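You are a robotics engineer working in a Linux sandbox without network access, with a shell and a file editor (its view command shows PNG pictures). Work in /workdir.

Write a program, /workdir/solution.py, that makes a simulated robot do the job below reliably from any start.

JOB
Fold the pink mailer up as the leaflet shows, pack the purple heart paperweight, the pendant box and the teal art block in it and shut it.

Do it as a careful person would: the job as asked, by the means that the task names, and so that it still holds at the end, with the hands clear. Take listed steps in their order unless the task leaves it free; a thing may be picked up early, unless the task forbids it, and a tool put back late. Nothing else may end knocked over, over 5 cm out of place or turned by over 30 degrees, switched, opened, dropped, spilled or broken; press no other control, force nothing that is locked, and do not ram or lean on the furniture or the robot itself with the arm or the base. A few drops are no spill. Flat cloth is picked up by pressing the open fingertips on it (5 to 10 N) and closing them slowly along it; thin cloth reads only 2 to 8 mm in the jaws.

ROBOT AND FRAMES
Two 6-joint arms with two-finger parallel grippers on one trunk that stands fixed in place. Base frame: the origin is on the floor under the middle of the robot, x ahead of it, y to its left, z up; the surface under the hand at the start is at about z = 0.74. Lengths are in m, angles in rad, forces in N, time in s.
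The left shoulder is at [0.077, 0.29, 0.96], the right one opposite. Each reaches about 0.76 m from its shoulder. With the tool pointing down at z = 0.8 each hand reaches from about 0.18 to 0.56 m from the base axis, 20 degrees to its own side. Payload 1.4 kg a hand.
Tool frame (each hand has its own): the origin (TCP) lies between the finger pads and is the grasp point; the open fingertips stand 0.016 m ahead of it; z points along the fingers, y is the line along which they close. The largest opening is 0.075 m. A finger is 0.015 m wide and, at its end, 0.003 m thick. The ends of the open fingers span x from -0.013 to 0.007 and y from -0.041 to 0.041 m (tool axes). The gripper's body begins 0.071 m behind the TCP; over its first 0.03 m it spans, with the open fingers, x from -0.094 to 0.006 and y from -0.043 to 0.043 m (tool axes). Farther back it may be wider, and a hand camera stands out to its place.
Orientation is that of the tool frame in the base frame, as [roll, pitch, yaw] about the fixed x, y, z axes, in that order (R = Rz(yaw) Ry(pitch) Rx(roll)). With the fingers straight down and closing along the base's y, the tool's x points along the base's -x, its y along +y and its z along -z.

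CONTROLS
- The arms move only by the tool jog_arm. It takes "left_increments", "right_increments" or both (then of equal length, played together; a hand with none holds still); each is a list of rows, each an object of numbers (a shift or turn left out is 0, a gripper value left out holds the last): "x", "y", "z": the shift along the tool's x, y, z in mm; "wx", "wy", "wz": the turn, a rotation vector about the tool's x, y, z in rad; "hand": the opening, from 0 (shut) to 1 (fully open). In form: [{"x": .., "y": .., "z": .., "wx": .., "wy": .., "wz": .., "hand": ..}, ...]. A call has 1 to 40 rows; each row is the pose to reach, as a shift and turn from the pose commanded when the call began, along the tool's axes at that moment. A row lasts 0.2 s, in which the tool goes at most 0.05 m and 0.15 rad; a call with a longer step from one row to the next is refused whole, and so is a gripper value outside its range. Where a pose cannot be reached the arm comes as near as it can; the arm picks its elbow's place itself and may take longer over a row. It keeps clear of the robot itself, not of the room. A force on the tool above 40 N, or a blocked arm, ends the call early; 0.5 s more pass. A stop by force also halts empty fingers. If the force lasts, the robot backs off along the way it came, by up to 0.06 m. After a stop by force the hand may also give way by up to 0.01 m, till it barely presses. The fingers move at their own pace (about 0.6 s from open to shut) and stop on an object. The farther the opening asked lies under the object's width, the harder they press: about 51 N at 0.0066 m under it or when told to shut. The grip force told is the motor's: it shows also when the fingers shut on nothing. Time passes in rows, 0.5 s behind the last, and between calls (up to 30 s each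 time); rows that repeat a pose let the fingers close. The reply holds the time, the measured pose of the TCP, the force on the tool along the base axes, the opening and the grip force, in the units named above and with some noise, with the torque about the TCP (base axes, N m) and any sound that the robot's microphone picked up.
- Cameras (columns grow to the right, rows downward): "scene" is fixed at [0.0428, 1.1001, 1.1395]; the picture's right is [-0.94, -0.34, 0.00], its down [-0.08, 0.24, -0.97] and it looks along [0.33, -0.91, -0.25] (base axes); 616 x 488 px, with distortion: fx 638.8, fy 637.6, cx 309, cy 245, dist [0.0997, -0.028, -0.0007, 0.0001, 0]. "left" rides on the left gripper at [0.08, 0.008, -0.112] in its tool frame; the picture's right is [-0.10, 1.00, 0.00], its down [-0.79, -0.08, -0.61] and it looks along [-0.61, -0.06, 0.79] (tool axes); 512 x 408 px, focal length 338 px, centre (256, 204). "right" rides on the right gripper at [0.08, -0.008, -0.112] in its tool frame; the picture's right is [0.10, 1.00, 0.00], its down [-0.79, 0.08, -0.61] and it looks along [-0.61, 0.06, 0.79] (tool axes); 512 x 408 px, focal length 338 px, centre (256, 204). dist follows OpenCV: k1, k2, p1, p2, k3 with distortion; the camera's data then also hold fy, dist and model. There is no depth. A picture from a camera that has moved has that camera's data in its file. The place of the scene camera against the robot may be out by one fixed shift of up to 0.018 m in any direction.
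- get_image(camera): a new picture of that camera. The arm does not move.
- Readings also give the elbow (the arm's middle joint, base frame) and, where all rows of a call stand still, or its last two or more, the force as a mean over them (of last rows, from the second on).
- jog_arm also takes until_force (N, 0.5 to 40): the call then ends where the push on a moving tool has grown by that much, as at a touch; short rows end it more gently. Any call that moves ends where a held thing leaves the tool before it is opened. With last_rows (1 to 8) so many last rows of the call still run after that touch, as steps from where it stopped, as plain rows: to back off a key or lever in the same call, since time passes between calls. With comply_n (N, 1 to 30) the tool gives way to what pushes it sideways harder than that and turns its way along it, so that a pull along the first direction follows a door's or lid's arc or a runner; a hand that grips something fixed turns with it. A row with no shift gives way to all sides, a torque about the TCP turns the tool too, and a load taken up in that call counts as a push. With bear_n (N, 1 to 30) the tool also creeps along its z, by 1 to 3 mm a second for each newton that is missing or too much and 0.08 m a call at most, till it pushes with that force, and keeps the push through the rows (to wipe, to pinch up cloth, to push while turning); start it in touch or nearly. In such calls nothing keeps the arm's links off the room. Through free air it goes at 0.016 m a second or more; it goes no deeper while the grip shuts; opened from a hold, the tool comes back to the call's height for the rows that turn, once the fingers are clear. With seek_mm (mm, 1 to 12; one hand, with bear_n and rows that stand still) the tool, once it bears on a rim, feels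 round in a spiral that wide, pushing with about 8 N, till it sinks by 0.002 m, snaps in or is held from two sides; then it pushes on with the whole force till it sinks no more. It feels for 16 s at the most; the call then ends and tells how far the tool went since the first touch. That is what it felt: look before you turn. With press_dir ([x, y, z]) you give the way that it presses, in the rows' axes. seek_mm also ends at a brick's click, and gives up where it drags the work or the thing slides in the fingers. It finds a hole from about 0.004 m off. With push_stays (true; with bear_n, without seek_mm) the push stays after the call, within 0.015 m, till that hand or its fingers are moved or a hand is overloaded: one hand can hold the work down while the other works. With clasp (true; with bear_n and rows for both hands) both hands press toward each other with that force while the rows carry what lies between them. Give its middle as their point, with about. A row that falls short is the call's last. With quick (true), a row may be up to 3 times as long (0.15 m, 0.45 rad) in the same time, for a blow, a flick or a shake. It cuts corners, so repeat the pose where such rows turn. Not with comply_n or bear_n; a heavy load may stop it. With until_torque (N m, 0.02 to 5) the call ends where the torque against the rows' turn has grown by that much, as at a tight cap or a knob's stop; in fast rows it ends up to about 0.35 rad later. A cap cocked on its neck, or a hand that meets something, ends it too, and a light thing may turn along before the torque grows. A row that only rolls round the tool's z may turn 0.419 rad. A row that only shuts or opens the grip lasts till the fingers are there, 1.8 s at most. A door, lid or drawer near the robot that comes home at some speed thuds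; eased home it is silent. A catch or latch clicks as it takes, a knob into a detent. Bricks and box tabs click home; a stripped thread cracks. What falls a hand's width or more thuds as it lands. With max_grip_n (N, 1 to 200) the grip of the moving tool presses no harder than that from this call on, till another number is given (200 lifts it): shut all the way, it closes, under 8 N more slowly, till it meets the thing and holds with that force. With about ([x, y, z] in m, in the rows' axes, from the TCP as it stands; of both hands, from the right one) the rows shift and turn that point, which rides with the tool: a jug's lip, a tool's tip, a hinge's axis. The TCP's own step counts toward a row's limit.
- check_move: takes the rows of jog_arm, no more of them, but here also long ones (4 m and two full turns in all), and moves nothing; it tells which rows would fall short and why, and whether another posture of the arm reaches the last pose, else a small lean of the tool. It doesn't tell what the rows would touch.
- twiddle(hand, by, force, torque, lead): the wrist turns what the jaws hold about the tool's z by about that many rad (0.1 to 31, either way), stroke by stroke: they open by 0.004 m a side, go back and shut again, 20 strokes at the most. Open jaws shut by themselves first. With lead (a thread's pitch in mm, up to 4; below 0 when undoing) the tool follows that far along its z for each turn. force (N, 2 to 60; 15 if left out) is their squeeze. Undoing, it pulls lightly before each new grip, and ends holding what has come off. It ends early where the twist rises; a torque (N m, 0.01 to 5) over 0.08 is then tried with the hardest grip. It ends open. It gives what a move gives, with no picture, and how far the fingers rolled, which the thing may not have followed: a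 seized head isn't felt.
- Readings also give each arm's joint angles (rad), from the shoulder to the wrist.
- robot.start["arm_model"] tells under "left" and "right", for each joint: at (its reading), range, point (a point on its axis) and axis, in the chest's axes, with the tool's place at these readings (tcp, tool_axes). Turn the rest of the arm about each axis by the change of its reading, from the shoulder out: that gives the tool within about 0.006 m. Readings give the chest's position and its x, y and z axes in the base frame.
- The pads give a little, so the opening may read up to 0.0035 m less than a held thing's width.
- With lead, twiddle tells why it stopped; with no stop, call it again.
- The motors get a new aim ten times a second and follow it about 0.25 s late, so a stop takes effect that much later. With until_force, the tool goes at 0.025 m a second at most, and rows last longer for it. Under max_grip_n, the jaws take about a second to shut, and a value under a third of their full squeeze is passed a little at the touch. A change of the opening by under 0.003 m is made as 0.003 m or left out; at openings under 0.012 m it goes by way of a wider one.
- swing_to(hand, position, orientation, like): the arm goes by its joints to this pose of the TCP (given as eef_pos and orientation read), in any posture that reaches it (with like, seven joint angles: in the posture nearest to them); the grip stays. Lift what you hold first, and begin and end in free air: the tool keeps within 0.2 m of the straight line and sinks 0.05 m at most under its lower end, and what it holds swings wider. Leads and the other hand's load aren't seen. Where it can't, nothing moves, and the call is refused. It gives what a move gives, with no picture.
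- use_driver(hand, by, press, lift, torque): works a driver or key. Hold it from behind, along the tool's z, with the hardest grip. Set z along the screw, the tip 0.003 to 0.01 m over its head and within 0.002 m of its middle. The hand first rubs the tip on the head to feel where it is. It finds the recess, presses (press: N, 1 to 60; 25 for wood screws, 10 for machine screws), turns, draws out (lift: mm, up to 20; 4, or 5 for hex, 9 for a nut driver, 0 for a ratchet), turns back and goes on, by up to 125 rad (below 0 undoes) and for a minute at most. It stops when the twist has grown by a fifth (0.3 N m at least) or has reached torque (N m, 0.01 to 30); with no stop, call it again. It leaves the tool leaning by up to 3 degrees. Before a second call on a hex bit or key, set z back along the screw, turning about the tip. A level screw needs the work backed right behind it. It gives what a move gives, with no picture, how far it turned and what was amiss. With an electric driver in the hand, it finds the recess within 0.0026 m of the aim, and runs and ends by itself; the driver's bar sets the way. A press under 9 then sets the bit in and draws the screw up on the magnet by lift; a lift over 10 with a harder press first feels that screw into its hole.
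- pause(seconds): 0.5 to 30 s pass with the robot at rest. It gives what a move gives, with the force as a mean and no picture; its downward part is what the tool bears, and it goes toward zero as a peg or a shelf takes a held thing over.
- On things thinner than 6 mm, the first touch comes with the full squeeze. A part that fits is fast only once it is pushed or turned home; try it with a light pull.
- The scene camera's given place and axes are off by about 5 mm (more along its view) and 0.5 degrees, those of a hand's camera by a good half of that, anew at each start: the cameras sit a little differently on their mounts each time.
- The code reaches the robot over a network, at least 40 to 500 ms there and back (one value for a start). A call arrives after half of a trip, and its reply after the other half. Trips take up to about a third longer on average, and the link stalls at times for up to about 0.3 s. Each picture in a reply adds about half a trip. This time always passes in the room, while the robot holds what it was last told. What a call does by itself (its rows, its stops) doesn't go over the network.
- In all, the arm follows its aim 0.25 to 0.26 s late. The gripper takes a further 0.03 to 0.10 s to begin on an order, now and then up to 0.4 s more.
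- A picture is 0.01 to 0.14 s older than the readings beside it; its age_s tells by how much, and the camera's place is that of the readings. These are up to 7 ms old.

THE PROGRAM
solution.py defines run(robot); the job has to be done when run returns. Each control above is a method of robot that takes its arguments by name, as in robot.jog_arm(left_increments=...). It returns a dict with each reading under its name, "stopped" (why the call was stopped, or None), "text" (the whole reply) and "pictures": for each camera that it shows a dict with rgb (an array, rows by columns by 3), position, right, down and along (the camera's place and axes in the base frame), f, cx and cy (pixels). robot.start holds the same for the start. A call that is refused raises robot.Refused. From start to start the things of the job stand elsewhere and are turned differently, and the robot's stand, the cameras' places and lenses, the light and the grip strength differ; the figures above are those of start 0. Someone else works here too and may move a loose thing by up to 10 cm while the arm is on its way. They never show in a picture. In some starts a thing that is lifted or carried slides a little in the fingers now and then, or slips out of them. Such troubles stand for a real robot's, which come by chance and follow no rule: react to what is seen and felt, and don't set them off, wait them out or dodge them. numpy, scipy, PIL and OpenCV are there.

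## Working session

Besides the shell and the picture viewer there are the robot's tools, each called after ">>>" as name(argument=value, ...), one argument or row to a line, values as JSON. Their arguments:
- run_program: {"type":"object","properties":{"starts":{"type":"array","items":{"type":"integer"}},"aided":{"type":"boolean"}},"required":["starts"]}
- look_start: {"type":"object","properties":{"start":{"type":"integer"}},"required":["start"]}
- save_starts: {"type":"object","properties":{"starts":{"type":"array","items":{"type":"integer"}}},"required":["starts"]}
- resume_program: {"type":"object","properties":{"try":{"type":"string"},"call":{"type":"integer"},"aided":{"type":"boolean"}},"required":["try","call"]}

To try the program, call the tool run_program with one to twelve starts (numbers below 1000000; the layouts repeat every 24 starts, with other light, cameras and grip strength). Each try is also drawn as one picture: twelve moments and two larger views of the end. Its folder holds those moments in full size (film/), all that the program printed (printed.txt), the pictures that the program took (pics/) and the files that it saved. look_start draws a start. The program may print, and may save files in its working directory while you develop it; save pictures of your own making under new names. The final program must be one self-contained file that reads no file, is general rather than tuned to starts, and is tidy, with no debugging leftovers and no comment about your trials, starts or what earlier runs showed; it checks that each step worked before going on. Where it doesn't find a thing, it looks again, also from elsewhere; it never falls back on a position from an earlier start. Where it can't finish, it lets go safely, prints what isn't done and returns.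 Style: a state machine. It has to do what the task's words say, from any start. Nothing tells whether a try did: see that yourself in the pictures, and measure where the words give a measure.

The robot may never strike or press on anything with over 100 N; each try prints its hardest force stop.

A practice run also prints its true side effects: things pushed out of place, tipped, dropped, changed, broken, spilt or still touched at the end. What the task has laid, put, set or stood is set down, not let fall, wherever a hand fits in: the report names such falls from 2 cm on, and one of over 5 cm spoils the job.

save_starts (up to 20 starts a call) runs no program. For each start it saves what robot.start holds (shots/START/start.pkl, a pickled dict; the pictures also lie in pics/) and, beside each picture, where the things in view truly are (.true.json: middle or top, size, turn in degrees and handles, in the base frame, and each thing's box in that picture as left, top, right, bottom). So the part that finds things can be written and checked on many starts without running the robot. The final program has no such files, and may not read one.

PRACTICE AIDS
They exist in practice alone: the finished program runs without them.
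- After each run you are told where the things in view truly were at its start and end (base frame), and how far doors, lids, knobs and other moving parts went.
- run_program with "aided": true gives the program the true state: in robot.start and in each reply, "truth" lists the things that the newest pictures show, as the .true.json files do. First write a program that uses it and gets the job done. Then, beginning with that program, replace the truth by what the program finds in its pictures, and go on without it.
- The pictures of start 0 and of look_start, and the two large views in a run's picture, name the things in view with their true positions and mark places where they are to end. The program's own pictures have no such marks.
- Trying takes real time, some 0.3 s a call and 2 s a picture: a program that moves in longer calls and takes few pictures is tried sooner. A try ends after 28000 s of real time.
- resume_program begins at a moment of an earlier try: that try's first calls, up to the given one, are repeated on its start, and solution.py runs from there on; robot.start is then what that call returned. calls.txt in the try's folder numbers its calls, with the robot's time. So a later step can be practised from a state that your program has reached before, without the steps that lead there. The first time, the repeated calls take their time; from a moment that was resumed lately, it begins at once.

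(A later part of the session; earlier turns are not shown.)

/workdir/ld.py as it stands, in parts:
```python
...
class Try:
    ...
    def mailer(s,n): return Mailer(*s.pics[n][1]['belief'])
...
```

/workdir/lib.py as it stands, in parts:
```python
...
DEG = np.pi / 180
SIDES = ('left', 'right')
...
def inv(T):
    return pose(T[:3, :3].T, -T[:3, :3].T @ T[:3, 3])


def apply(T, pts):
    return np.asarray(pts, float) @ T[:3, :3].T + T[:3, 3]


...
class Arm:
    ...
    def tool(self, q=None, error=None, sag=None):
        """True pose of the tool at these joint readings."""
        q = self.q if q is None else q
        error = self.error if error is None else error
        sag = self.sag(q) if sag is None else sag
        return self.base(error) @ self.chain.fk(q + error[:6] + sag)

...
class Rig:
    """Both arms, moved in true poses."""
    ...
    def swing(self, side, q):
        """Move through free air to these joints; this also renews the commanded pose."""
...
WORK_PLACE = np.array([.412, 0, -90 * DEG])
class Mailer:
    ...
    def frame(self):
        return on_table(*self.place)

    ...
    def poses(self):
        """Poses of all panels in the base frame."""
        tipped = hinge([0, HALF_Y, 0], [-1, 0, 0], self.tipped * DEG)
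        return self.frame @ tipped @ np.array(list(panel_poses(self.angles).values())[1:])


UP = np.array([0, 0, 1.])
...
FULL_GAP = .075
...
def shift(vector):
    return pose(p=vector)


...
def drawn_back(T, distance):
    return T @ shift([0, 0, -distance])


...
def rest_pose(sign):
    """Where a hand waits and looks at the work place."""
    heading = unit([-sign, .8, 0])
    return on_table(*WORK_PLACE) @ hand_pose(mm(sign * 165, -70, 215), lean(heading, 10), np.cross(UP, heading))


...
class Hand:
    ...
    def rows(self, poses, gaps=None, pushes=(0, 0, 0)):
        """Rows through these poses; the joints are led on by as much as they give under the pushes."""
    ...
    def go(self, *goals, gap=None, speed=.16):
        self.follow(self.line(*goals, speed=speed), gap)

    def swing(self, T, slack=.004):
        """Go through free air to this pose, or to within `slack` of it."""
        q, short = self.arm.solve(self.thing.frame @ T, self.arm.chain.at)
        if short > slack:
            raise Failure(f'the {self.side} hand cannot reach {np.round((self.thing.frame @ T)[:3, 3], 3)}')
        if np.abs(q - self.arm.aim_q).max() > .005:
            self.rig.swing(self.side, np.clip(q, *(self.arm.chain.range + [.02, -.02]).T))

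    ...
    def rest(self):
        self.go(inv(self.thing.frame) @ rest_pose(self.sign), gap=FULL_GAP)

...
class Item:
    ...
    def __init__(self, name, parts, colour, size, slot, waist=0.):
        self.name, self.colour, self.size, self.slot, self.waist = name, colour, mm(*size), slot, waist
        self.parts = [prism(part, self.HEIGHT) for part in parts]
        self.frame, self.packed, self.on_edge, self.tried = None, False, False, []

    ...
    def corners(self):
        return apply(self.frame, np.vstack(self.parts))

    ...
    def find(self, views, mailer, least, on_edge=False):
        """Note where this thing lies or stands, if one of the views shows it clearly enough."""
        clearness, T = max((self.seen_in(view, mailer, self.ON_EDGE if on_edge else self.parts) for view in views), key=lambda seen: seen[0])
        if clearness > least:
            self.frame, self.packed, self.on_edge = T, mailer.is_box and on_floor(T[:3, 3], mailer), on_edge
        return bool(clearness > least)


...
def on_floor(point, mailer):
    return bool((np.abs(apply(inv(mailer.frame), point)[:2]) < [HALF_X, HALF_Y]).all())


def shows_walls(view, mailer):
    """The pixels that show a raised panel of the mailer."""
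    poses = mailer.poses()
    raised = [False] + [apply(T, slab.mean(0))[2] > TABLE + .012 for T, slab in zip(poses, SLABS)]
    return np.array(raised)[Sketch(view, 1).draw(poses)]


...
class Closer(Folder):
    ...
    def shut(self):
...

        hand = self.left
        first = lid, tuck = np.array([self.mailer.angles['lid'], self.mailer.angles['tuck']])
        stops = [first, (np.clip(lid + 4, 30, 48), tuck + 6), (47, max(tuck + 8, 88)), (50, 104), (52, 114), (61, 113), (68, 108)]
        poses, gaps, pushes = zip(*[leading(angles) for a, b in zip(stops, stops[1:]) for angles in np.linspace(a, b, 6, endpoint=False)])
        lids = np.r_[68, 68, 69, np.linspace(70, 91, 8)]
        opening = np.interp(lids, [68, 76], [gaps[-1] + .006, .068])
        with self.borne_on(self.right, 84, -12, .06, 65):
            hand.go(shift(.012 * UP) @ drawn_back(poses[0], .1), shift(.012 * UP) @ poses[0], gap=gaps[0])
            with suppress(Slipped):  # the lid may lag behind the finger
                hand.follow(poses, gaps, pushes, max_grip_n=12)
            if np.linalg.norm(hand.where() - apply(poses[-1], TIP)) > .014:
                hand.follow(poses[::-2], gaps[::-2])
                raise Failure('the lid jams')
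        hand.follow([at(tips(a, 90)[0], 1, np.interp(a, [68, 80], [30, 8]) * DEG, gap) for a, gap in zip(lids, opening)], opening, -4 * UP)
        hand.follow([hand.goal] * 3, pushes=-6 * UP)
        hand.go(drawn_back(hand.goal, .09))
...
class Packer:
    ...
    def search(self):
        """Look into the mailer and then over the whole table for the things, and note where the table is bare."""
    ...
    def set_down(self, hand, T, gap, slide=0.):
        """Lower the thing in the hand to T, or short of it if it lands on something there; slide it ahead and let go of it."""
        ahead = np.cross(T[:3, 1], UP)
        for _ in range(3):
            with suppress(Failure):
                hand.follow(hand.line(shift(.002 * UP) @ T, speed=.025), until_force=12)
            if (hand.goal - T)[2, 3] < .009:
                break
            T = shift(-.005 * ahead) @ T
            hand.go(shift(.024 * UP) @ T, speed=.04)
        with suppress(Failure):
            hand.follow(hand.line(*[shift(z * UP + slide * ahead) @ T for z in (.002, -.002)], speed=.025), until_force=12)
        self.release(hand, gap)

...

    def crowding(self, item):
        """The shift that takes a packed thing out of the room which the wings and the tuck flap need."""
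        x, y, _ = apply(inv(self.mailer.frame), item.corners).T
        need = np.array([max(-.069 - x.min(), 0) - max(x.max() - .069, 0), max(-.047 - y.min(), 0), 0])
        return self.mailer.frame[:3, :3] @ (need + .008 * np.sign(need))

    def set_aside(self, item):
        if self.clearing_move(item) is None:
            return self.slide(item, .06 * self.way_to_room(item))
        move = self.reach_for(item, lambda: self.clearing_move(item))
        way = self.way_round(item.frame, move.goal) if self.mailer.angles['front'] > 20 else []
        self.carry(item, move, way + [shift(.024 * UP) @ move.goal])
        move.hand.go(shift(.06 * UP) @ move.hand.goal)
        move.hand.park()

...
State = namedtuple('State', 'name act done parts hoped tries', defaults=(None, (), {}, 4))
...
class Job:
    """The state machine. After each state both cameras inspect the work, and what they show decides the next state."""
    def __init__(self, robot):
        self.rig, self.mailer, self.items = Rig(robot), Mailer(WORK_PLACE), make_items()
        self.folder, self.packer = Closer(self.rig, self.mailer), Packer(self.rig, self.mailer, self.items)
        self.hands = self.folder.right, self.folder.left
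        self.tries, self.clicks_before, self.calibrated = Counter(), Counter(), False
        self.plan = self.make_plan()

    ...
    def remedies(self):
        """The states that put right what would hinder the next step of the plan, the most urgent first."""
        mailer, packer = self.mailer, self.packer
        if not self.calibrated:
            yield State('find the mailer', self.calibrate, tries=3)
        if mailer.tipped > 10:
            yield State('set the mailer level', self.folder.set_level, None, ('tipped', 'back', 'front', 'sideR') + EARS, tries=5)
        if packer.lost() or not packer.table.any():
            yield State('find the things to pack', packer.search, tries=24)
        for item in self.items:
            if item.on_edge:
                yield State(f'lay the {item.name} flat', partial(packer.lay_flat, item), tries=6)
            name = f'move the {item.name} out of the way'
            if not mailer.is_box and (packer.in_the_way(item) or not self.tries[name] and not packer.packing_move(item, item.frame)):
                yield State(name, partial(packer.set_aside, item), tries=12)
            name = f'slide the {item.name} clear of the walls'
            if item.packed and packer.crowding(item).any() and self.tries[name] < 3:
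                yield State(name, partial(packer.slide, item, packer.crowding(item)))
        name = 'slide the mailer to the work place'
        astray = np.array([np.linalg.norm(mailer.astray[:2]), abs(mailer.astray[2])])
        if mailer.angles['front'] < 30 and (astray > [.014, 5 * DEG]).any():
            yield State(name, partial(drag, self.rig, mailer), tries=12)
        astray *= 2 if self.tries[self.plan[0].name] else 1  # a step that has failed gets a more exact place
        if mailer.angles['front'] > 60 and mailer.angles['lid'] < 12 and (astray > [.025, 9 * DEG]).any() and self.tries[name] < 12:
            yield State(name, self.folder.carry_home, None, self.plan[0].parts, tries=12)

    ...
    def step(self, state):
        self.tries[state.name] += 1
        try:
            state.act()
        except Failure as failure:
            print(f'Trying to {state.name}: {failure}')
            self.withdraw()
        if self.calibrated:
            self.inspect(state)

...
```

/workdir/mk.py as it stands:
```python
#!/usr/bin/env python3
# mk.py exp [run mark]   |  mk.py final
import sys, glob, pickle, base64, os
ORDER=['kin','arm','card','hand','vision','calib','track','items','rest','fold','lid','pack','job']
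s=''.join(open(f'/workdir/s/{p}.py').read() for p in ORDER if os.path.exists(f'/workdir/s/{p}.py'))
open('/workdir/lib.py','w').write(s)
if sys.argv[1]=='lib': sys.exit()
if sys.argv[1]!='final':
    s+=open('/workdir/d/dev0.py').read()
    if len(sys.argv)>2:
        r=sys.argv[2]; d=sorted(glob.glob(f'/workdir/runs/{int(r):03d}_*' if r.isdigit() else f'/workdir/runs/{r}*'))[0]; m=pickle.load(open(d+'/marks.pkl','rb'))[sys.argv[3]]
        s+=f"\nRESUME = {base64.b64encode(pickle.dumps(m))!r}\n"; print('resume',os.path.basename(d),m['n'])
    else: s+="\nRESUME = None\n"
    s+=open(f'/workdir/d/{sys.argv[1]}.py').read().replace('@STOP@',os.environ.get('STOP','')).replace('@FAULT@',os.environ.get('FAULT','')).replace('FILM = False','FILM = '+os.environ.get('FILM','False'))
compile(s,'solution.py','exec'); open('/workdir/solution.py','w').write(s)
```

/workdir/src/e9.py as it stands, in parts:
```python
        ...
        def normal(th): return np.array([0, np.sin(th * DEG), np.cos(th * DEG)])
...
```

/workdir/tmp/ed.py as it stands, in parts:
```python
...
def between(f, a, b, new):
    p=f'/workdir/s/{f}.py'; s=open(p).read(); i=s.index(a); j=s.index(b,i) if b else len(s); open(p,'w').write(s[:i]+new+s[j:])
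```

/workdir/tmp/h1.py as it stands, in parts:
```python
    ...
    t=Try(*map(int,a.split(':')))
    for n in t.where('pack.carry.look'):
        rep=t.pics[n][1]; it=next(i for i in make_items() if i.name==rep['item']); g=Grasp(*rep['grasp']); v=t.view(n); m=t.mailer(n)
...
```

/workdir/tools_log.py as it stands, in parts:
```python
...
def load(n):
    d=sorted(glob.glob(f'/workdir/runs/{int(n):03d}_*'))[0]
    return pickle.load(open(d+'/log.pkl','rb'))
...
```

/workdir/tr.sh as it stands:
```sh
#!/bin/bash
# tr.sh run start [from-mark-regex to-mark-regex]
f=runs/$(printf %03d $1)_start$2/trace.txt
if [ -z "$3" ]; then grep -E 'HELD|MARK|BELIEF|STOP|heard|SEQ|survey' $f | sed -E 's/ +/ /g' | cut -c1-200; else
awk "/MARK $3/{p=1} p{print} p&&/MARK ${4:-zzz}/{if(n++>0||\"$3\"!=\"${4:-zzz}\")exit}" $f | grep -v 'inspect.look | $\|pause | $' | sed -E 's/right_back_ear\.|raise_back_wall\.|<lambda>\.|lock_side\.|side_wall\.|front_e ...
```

```bash
cd /workdir && W=190 ./tr.sh 83 16 pack_heart1 right_wing1 | grep -v -E "swing|withdraw|inspect.rest" | cut -c1-190 | sed 's/stopped in row/row/; s/pack.carry.//' | tail -62 | head -52; W=190 ./tr.sh 83 12 tuck_lid1 press_lid_home1 | grep -v -E "swing|withdraw"
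```

```text
MARK pack_pendant1 346
 350 690 pack.reach_for | |l [-202 143 55] d[-1 0 2] g74.9/0 F0
 351 0 pack.reach_for.look | 
 352 692 _dpick.pick | |l [-192 191 5] d[0 0 1] g74.9/0 F2
 353 0 carry._dpick.pick.look | 
 354 694 _dpick.pick | |l [-192 191 2] d[0 0 1] g74.8/0 F12
 355 696 _dpick.pick | |l [-191 195 5] d[1 1 2] g74.9/0 F2
 356 698 carry._dpick.pick.grip pend=(605, 194, 748, -11.0, 0) | |l [-191 196 5] d[0 2 2] g52.9/41 F1
 # HELD pend tilt 45 corr [ 2.1 -0.5 -0.9]
 357 704 pend=(418, -19, 820, -1.0, 0) | |l [23 11 80] d[-1 0 2] g52.9/40 F1
 358 706 pend=(431, -20, 770, -1.0, 0) | |l [22 25 29] d[-2 -1 0] g52.9/41 F1
 359 708 _dsd.set_down pend=(432, -20, 751, -1.0, 0) | |l [23 26 10] d[-1 0 1] g52.9/41 F1
 360 709 _dsd.set_down pend=(440, -20, 751, -1.0, 0) | M=412,3,-91,t0 |l [23 34 10] d[-1 1 5] g52.9/40 F6
 361 712 _dsd.set_down.release.grip | M=413,3,-91,t0 |l [24 34 12] d[0 1 7] g61.9/0 F0
 362 713 carry._dsd.set_down.release | |l [25 12 26] d[ 1 1 -1] g61.9/0 F2
 363 715 carry._dsd.set_down.release | |l [ 27 -45 81] d[ 3 0 -2] g61.9/0 F2
 # HELD placed {'purp': [-26, -20, 11, 1], 'pend': [23, 27, 11, 0]}
 364 716 grip | |l [ 26 -45 81] d[ 2 -1 -2] g74.9/0 F1
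 365 0 look | 
 # BELIEF [409. 7. -91.] front=94 topR=81 innerR=98 front earL=85 back earL=85 tip=0 [[392, 39, 6, 'P'], [440, -15, 88, 'P'], [391, -349, 44]] cpu 1
MARK pack_teal1 380
 384 740 pack.reach_for | |r [372 -32 71] d[ 0 -1 1] g74.7/0 F1
 385 0 pack.reach_for.look | 
 386 742 _dpick.pick | |r [354 -13 5] d[0 0 1] g74.7/0 F1
 387 0 carry._dpick.pick.look | 
 388 744 _dpick.pick | |r [354 -14 2] d[ 0 -2 1] g74.4/0 F14
 389 746 _dpick.pick | |r [353 -14 3] d[-1 -1 -1] g74.7/0 F0
 390 748 carry._dpick.pick.grip | |r [355 -13 4] d[0 0 0] g44.1/41 F0
 # HELD teal tilt 20 corr [-0.2 -0.2 0.3]
 391 754 teal=(393, -25, 812, 89.0, 6) | |r [ 28 -16 79] d[1 0 1] g43.8/42 F2
 392 756 teal=(391, -27, 764, 89.0, 6) | |r [ 27 -20 31] d[0 0 2] g43.8/42 F2
 393 758 _dsd.set_down teal=(391, -27, 751, 90.0, 1) | STOP row 6 (right hand): the force on the tool changed by as much as was asked; the commanded pose now lies on th
 396 761 _dsd.set_down teal=(385, -26, 763, 90.0, 1) | |r [ 26 -25 30] d[-1 0 -1] g43.8/42 F3
 397 763 _dsd.set_down teal=(385, -26, 751, 90.0, 1) | STOP row 6 (right hand): the force on the tool changed by as much as was asked; the commanded pose now lies on th
 400 766 _dsd.set_down purp=(390, 28, 751, -46.0, 0) pend=(435, -21, 751, -1.0, 0) teal=(381, -27, 762, 90.0, 1) | M=408,3,-91,t0 |r [ 27 -30 29] d[ 0 1 -2] g43.8/42 F2
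 401 769 _dsd.set_down teal=(380, -27, 751, 90.0, 1) | STOP row 6 (right hand): the force on the tool changed by as much as was asked; the commanded pose now lies on th
 404 772 _dsd.set_down purp=(386, 28, 751, -46.0, 0) pend=(431, -21, 751, -2.0, 0) teal=(377, -26, 763, 90.0, 1) | M=405,3,-92,t0 |r [ 26 -33 30] d[-1 2 -1] g43.8/42 F3
 405 774 _dsd.set_down teal=(377, -26, 751, 90.0, 1) | M=404,3,-92,t0 STOP row 7 (right hand): the force on the tool changed by as much as was asked; the commanded pose
 408 777 _dsd.set_down.release.grip | |r [ 28 -32 17] d[0 0 0] g51.8/0 F0
 409 778 carry._dsd.set_down.release | |r [ 27 -43 44] d[-1 0 -1] g51.8/0 F2
 410 780 carry._dsd.set_down.release | |r [ 27 -70 118] d[-1 0 -3] g51.8/0 F1
 # HELD placed {'purp': [-24, -19, 11, 0], 'pend': [23, 28, 11, 0], 'teal': [30, -26, 11, 1]}
 411 781 grip | |r [ 27 -69 119] d[-1 0 -2] g74.8/0 F1
 412 0 look | 
 # BELIEF [400. 7. -91.] front=94 topR=81 innerR=98 front earL=85 back earL=85 tip=0 [[392, 39, 6, 'P'], [440, -15, 88, 'P'], None] cpu 1
MARK find_things_to_pack3 416
 418 0 search.look | 
 419 791 search.rest | |l [-158 -62 215] d[-1 0 0] g74.9/0 F2
 421 0 search.look | 
 422 794 search.rest | |r [174 -55 215] d[1 0 0] g74.8/0 F2
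 # BELIEF [400. 8. -91.] front=94 topR=81 innerR=98 front earL=85 back earL=85 tip=0 [[392, 39, 6, 'P'], [440, -15, 88, 'P'], [376, -15, 1, 'P']] cpu 1
MARK slide_teal_clear_ofs1 426
MARK tuck_lid1 502
 503 990 borne_on | |r [ 83 -14 84] d[-1 -2 0] g60.0/0 F1
 504 992 borne_on | |r [ 84 -14 64] d[ 0 -2 0] g60.0/0 F2
 505 993 borne_on.bear | |r [ 82 -16 64] d[-2 -4 0] g60.0/0 F14
 506 995 borne_on.bear | |r [ 82 -17 64] d[-2 -5 0] g60.0/0 F18
 514 1007 inspect.rest | |r [171 -68 214] d[ 2 -2 -1] g75.0/0 F2
 515 1010 inspect.rest | |l [-160 -94 215] d[ 0 -2 0] g75.0/0 F2
 # BELIEF [422. -2. -94.] lid=-4 tuck=64 topR=82 innerR=98 wingR=98 front earL=86 back earL=94 wingL=99 tip=0 [[406, 33, -2, 'P'], [454, -27, -4, 'P'], [400, -18, -1, 'P']] cpu 4
MARK tuck_lid2 517
 518 1018 borne_on | |r [ 84 -14 86] d[ 0 -2 2] g60.0/0 F1
 519 1019 borne_on | |r [ 84 -13 64] d[ 0 -1 0] g60.0/0 F2
 520 1021 borne_on.bear | |r [ 83 -16 64] d[-1 -4 0] g60.0/0 F14
 521 1022 borne_on.bear | |r [ 82 -16 64] d[-2 -4 0] g60.0/0 F18
 522 1026 shut | |l [ 0 57 187] d[ 0 -1 3] g49.0/0 F1
 523 1034 shut | wL=96 lid=55 tuck=128 |l [ 0 -19 88] d[ 0 10 9] g35.2/2 F4
 524 1036 borne_on | M=418,-10,-95,t0 |r [135 -32 132] d[ 1 0 -2] g60.0/0 F2
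 525 1039 shut purp=(398, 22, 751, -48.0, 0) teal=(393, -31, 751, -95.0, 0) | lid=91 tuck=88 M=415,-7,-95,t0 |l [ -2 -51 56] d[-2 4 1] g68.0/0 F5
 526 1040 shut | |l [ -1 -50 55] d[-1 4 0] g68.0/1 F6
 527 1042 shut | |l [-74 -62 107] d[-1 0 -1] g68.0/0 F1
 528 1045 inspect.rest | |r [168 -67 214] d[-1 1 -1] g75.0/0 F2
 529 1048 inspect.rest | |l [-160 -93 215] d[0 0 0] g74.8/0 F2
 # BELIEF [420. 0. -95.] tuck=112 topR=82 innerR=98 wingR=98 front earL=86 back earL=94 wingL=99 tip=0 [[406, 33, -2, 'P'], [454, -27, -4, 'P'], [400, -18, -1, 'P']] cpu 3
MARK press_lid_home1 531
```

```bash
cd /workdir && cat > tmp/e7.py <<'E'
from tmp.ed import *
between('pack','    def crowding(self, item):','    def set_aside','')
sub('pack',"if (hand.goal - T)[2, 3] < .009:","if (hand.goal - T)[2, 3] < .013:")
sub('items',"""self.packed, self.on_edge = T, mailer.is_box and on_floor(T[:3, 3], mailer), on_edge
""","""self.packed, self.on_edge = T, mailer.is_box and on_floor(T[:3, 3], mailer), on_edge
            self.crowding = crowding(apply(inv(mailer.frame), self.corners)) * self.packed
""")
sub('items',"""self.on_edge, self.tried = None, False, False, []""","""self.on_edge, self.crowding, self.tried = None, False, False, np.zeros(3), []""")
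sub('items',"""def shows_walls""","""def crowding(corners):
    \"\"\"The shift that takes a packed thing out of the room which the wings and the tuck flap need.\"\"\"
    x, y, _ = corners.T
    need = np.array([max(-.07 - x.min(), 0) - max(x.max() - .07, 0), max(-.048 - y.min(), 0), 0])
    return need + .008 * np.sign(need)


def shows_walls""")
sub('job',"""            if item.packed and packer.crowding(item).any() and self.tries[name] < 3:
                yield State(name, partial(packer.slide, item, packer.crowding(item)))""","""            if item.crowding.any() and self.tries[name] < 3:
                yield State(name, partial(packer.slide, item, mailer.frame[:3, :3] @ item.crowding))""")
E
./py tmp/e7.py; ./py mk.py lib
cat > tmp/au.py <<'E'
# reach audit with a physics-free robot
from ld import *
import lib, traceback, collections
from multiprocessing import Pool
cv2.setNumThreads(1)
def fake_play(self, rows, **o):
    for side, steps in rows.items():
        a=self[side]; a.aim_q,a.hand,a.goal=steps[-1]; a.q=a.aim_q; a.gap=max(a.hand*FULL_GAP,.009); a.squeeze=5; a.force=np.array([0,0,13.])
        MARG.append(min(np.abs(s[0][:,None]-a.chain.range).min() for s in steps)/DEG)
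def fake_swing(self,side,q): a=self[side]; a.q=a.aim_q=np.array(q); a.goal=a.tool()
Rig.play=fake_play; Rig.swing=fake_swing; Rig.pause=lambda s,t:None
MARG=[]
data=[]
for d in sorted(glob.glob('runs/083_*')+glob.glob('runs/078_*')):
    mk=pickle.load(open(d+'/marks.pkl','rb')); data.append(mk)
PAT=sys.argv[1]; S=float(sys.argv[2]); N=int(sys.argv[3])
def one(k):
    rng=np.random.default_rng(k); out=[]
    mk=data[k%len(data)]; ref=data[8+rng.integers(8)] if False else None
    R=type('R',(),{'start':next(iter(mk.values()))['start']})
    good=[m for m in data if 'press_lid_home1' in m]; ref=good[rng.integers(len(good))]
    for i,tag in enumerate(['front1','left_back_ear1','back1','right_back_ear1','right_front_ear1','left_front_ear1','roll_right_side1','roll_left_side1',0,0,0,'right_wing1','left_wing1','tuck_flap1','tuck_lid1','press_lid_home1']):
        if not tag or not re.search(PAT,tag): continue
        J=Job(R)
        for s in SIDES: J.rig[s].error=mk['end']['arms'][s]['error'].copy()
        J.mailer.angles|=ref[tag]['state']['angles']
        for a in ('lid','tuck','back','wingL','wingR'):
            if J.mailer.angles[a] and (a!='back' or i<7) : J.mailer.angles[a]+=rng.normal()*4
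        u=rng.uniform(0,6.28); J.mailer.place=WORK_PLACE+S*np.array([.025*np.cos(u),.025*np.sin(u),9*DEG*rng.choice([-1,1])])*np.sqrt(rng.uniform(size=3))*(.55 if i==0 else 1)
        for h in J.hands: h.swing(inv(J.mailer.frame)@rest_pose(h.sign),.05)
        MARG.clear()
        try:
            J.plan[i].act()
            for h in J.hands: h.rest()
            out.append((tag,'ok'))
        except Failure as f:
            tb=[f'{x.name}:{x.lineno}' for x in traceback.extract_tb(sys.exc_info()[2]) if x.name not in ('one','<lambda>','rows','follow','go','__enter__')]
            out.append((tag,'/'.join(tb[-2:])+' '+str(f)[:12]))
    return out
import re
with Pool(2) as p: res=[x for r in p.map(one,range(N)) for x in r]
for tag in dict.fromkeys(t for t,_ in res): print(tag,dict(collections.Counter(w for t,w in res if t==tag)))
E
time ./py tmp/au.py . 1 54
```

```text
front1 {'ok': 54}
left_back_ear1 {'ok': 54}
back1 {'ok': 54}
right_back_ear1 {'ok': 54}
right_front_ear1 {'ok': 54}
left_front_ear1 {'ok': 54}
roll_right_side1 {'seat:1364/borne_on:1291 the right ha': 54}
roll_left_side1 {'seat:1364/borne_on:1291 the left han': 54}
right_wing1 {'wing:1398/borne_on:1291 the left han': 54}
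left_wing1 {'wing:1398/borne_on:1291 the right ha': 54}
tuck_flap1 {'crease_tuck:1420/borne_on:1291 the right ha': 54}
tuck_lid1 {'shut:1451/borne_on:1291 the right ha': 54}
press_lid_home1 {'ok': 54}
real	1m9.386s
user	2m12.459s
sys	0m0.139s
```

```bash
cd /workdir && sed -i 's/a.aim_q,a.hand,a.goal=steps\[-1\]; a.q=a.aim_q;/a.aim_q,a.hand,a.goal=steps[-1]; a.q=a.aim_q=a.solve(a.goal)[0];/' tmp/au.py && time ./py tmp/au.py 'roll|wing|tuck' 1 54
```

```text
roll_right_side1 {'ok': 54}
roll_left_side1 {'ok': 54}
right_wing1 {'ok': 54}
left_wing1 {'ok': 53, 'wing:1402/pinch:528 the left han': 1}
tuck_flap1 {'ok': 51, 'crease_tuck:1421/pinch:528 the left han': 3}
tuck_lid1 {'ok': 41, 'shut:1452 the left han': 13}
real	0m48.584s
user	1m33.278s
sys	0m0.117s
```

```bash
cd /workdir && cat >> tmp/e7.py <<'E'
E
sed 's/^MARG=\[\]/MARG=[]\n_rows=Hand.rows\ndef rows(self,poses,gaps=None,pushes=(0,0,0)):\n    try: return _rows(self,poses,gaps,pushes)\n    except Failure:\n        q=self.arm.aim_q; w=[]\n        for T in poses: q,s=self.arm.solve(self.thing.frame@T,q); w.append((s,q,T))\n        s,q,T=max(w,key=lambda x:x[0]); print(np.round(self.thing.place\/[.001,.001,DEG]),round(self.thing.angles["lid"]),round(self.thing.angles["tuck"]),"short",round(s*1e3),np.round(q\/DEG),np.round(T[:3,3]*1e3),[round(x[0]*1e3) for x in w][-1]); raise\nHand.rows=rows/' tmp/au.py > tmp/au2.py; ./py tmp/au2.py 'left_wing|tuck' 1 54
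```

```text
[423. -12. -98.] -1 -8 short 16 [ 21.  51.  36.  83.  48. -72.] [-67.  67. 238.] 16
[417.  17. -95.] -4 62 short 21 [ 11.  48.  41.  88.  36. -78.] [-92.  64. 255.] 0
[433.  -3. -99.] -4 66 short 47 [ 15.  64.  16.  88.  35. -82.] [-72.  63. 239.] 0
[430.  -3. -99.] -4 58 short 444 [ 23. 118.   2.  88.  36. -67.] [-11.  62. 199.] 444
[421.  16. -96.] -4 70 short 45 [ 11.  54.  30.  88.  33. -82.] [-92.  63. 252.] 0
[421.  12. -98.] -6 66 short 113 [ 11.  68.   2.  88.  32. -85.] [-92.  68. 254.] 0
left_wing1 {'ok': 52, 'wing:1402/pinch:528 the left han': 2}
tuck_flap1 {'ok': 52, 'crease_tuck:1421/pinch:528 the left han': 2}
tuck_lid1 {'ok': 46, 'shut:1452 the left han': 8}
```

```bash
cd /workdir && cat > tmp/e8.py <<'E'
from tmp.ed import *
sub('lid',"hand.go(shift(.012 * UP) @ drawn_back(poses[0], .1), shift","hand.go(shift(.012 * UP) @ drawn_back(poses[0], .055), shift")
E
./py tmp/e8.py; ./py mk.py lib; ./py tmp/au2.py 'left_wing|tuck' 1 108;  ./py tmp/au2.py 'left_wing|tuck' .6 108
```

```text
[421.  21. -93.] 2 -3 short 9 [   2.   52.   56.   88.   38. -116.] [-161.   68.  164.] 9
[421. -11. -98.] -1 -3 short 49 [ 21.  58.  20.  88.  48. -70.] [-67.  59. 239.] 49
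[423.  12. -98.] -3 1 short 53 [   2.   53.   51.   88.   39. -110.] [-175.   34.  171.] 53
[426.  10. -94.] -9 1 short 6 [  1.  58.  46.  88.  31. -93.] [-164.   68.  162.] 6
[423. -12. -98.] -1 -8 short 16 [ 21.  51.  36.  83.  48. -72.] [-67.  67. 238.] 16
[433.  -3. -99.] -4 66 short 34 [ 17.  65.  16.  88.  35. -79.] [-56.  62. 228.] 0
[430.  -3. -99.] -4 58 short 444 [ 23. 118.   2.  88.  36. -67.] [-11.  62. 199.] 444
[421.   7. -97.] 2 -10 short 12 [   2.   47.   63.   88.   35. -113.] [-174.   24.  173.] 12
[425.  -8. -99.] -6 64 short 6 [ 19.  62.  20.  88.  35. -72.] [-56.  65. 229.] 0
[406.  19. -96.] -6 -5 short 115 [ 18.  68.   2.  88.  48. -75.] [-67.  77. 237.] 115
left_wing1 {'ok': 104, 'wing:1402/pinch:528 the left han': 2, 'wing:1401 the left han': 2}
tuck_flap1 {'ok': 105, 'crease_tuck:1421/pinch:528 the left han': 3}
tuck_lid1 {'ok': 105, 'shut:1452 the left han': 3}
[418.   7. -95.] -3 1 short 30 [   4.   58.   45.   88.   37. -102.] [-162.   71.  163.] 30
[418.  -7. -95.] -1 -8 short 47 [ 20.  60.  17.  88.  48. -70.] [-67.  67. 238.] 47
[408.  11. -94.] -6 -5 short 37 [ 18.  55.  27.  88.  48. -72.] [-67.  77. 237.] 37
left_wing1 {'ok': 107, 'wing:1402/pinch:528 the left han': 1}
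tuck_flap1 {'ok': 106, 'crease_tuck:1421/pinch:528 the left han': 2}
tuck_lid1 {'ok': 108}
```

```bash
cd /workdir && cat > tmp/e9.py <<'E'
from tmp.ed import *
sub('job',"astray *= 2 if self.tries[self.plan[0].name] else 1  # a step","astray *= 1 + self.tries[self.plan[0].name] * self.failed  # a step")
sub('job',"self.tries, self.clicks_before, self.calibrated = Counter(), Counter(), False","self.tries, self.clicks_before, self.calibrated, self.failed = Counter(), Counter(), False, False")
sub('job',"""        self.tries[state.name] += 1
        try:
            state.act()
        except Failure as failure:
""","""        self.tries[state.name] += 1
        self.failed = False
        try:
            state.act()
        except Failure as failure:
            self.failed = True
""")
E
./py tmp/e9.py; ./py mk.py lib; ./py tmp/au2.py 'wing|tuck' .25 144; ./py - <<'E'
from ld import *
E=[]
for d in sorted(glob.glob('runs/083_*')+glob.glob('runs/078_*')):
    mk=pickle.load(open(d+'/marks.pkl','rb')); E.append([np.round(mk['end']['arms'][s]['error'][3:5]/DEG).astype(int).tolist() for s in SIDES])
print(E)
E
```

```text
[411.   6. -89.] -7 -4 short 85 [ 18.  64.  11.  88.  47. -63.] [-67.  81. 237.] 85
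right_wing1 {'ok': 144}
left_wing1 {'ok': 144}
tuck_flap1 {'ok': 143, 'crease_tuck:1421/pinch:528 the left han': 1}
tuck_lid1 {'ok': 144}
[[[-3, 1], [-3, 2]], [[-3, 2], [1, -1]], [[0, -2], [-4, -3]], [[-1, 3], [4, 2]], [[0, 0], [-1, 0]], [[3, -4], [0, 2]], [[1, -1], [4, 1]], [[2, -1], [0, 1]], [[-3, -1], [-3, 1]], [[1, -1], [-2, 4]], [[-2, 2], [0, -3]], [[-3, -1], [-2, 0]], [[-3, 1], [1, 2]], [[0, 1], [2, -2]], [[-1, -2], [-1, 0]], [[-2, 0], [1, -1]]]
```

```bash
cd /workdir && sed -i "s/^        J.mailer.angles|=ref/        if os.environ.get('J4'):\n            for s in SIDES: J.rig[s].error[3]=float(os.environ['J4'])*DEG\n        J.mailer.angles|=ref/; s/^import lib, traceback, collections/import lib, traceback, collections, os/" tmp/au.py && sed -i "s/^def fake_play/if os.environ.get('SUB'):\n    src=open('s\/fold.py').read()+open('s\/lid.py').read()\n    for p in os.environ['SUB'].split(';'): a,b=p.split('=>'); assert a in src,a; src=src.replace(a,b)\n    exec(src,vars(lib))\ndef fake_play/" tmp/au.py && for j in -6 6; do echo J4 $j; J4=$j ./py tmp/au.py . .4 24 | grep -v "{'ok': 24}"; done; for a in 43 38; do echo a $a; for j in -6 6; do SUB="np.cos(48 * DEG), -np.sin(48 * DEG)=>np.cos($a * DEG), -np.sin($a * DEG)" J4=$j ./py tmp/au.py tuck_flap .6 32; done; done
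```

```text
J4 -6
J4 6
a 43
tuck_flap1 {'ok': 32}
tuck_flap1 {'ok': 32}
a 38
tuck_flap1 {'ok': 32}
tuck_flap1 {'ok': 30, 'crease_tuck:331 the left han': 2}
```

```bash
cd /workdir && ./py - <<'E'
from tmp.ed import *
sub('lid',"np.cos(48 * DEG), -np.sin(48 * DEG)","np.cos(44 * DEG), -np.sin(44 * DEG)")
E
./py mk.py j1
```

```text
(no output)
```

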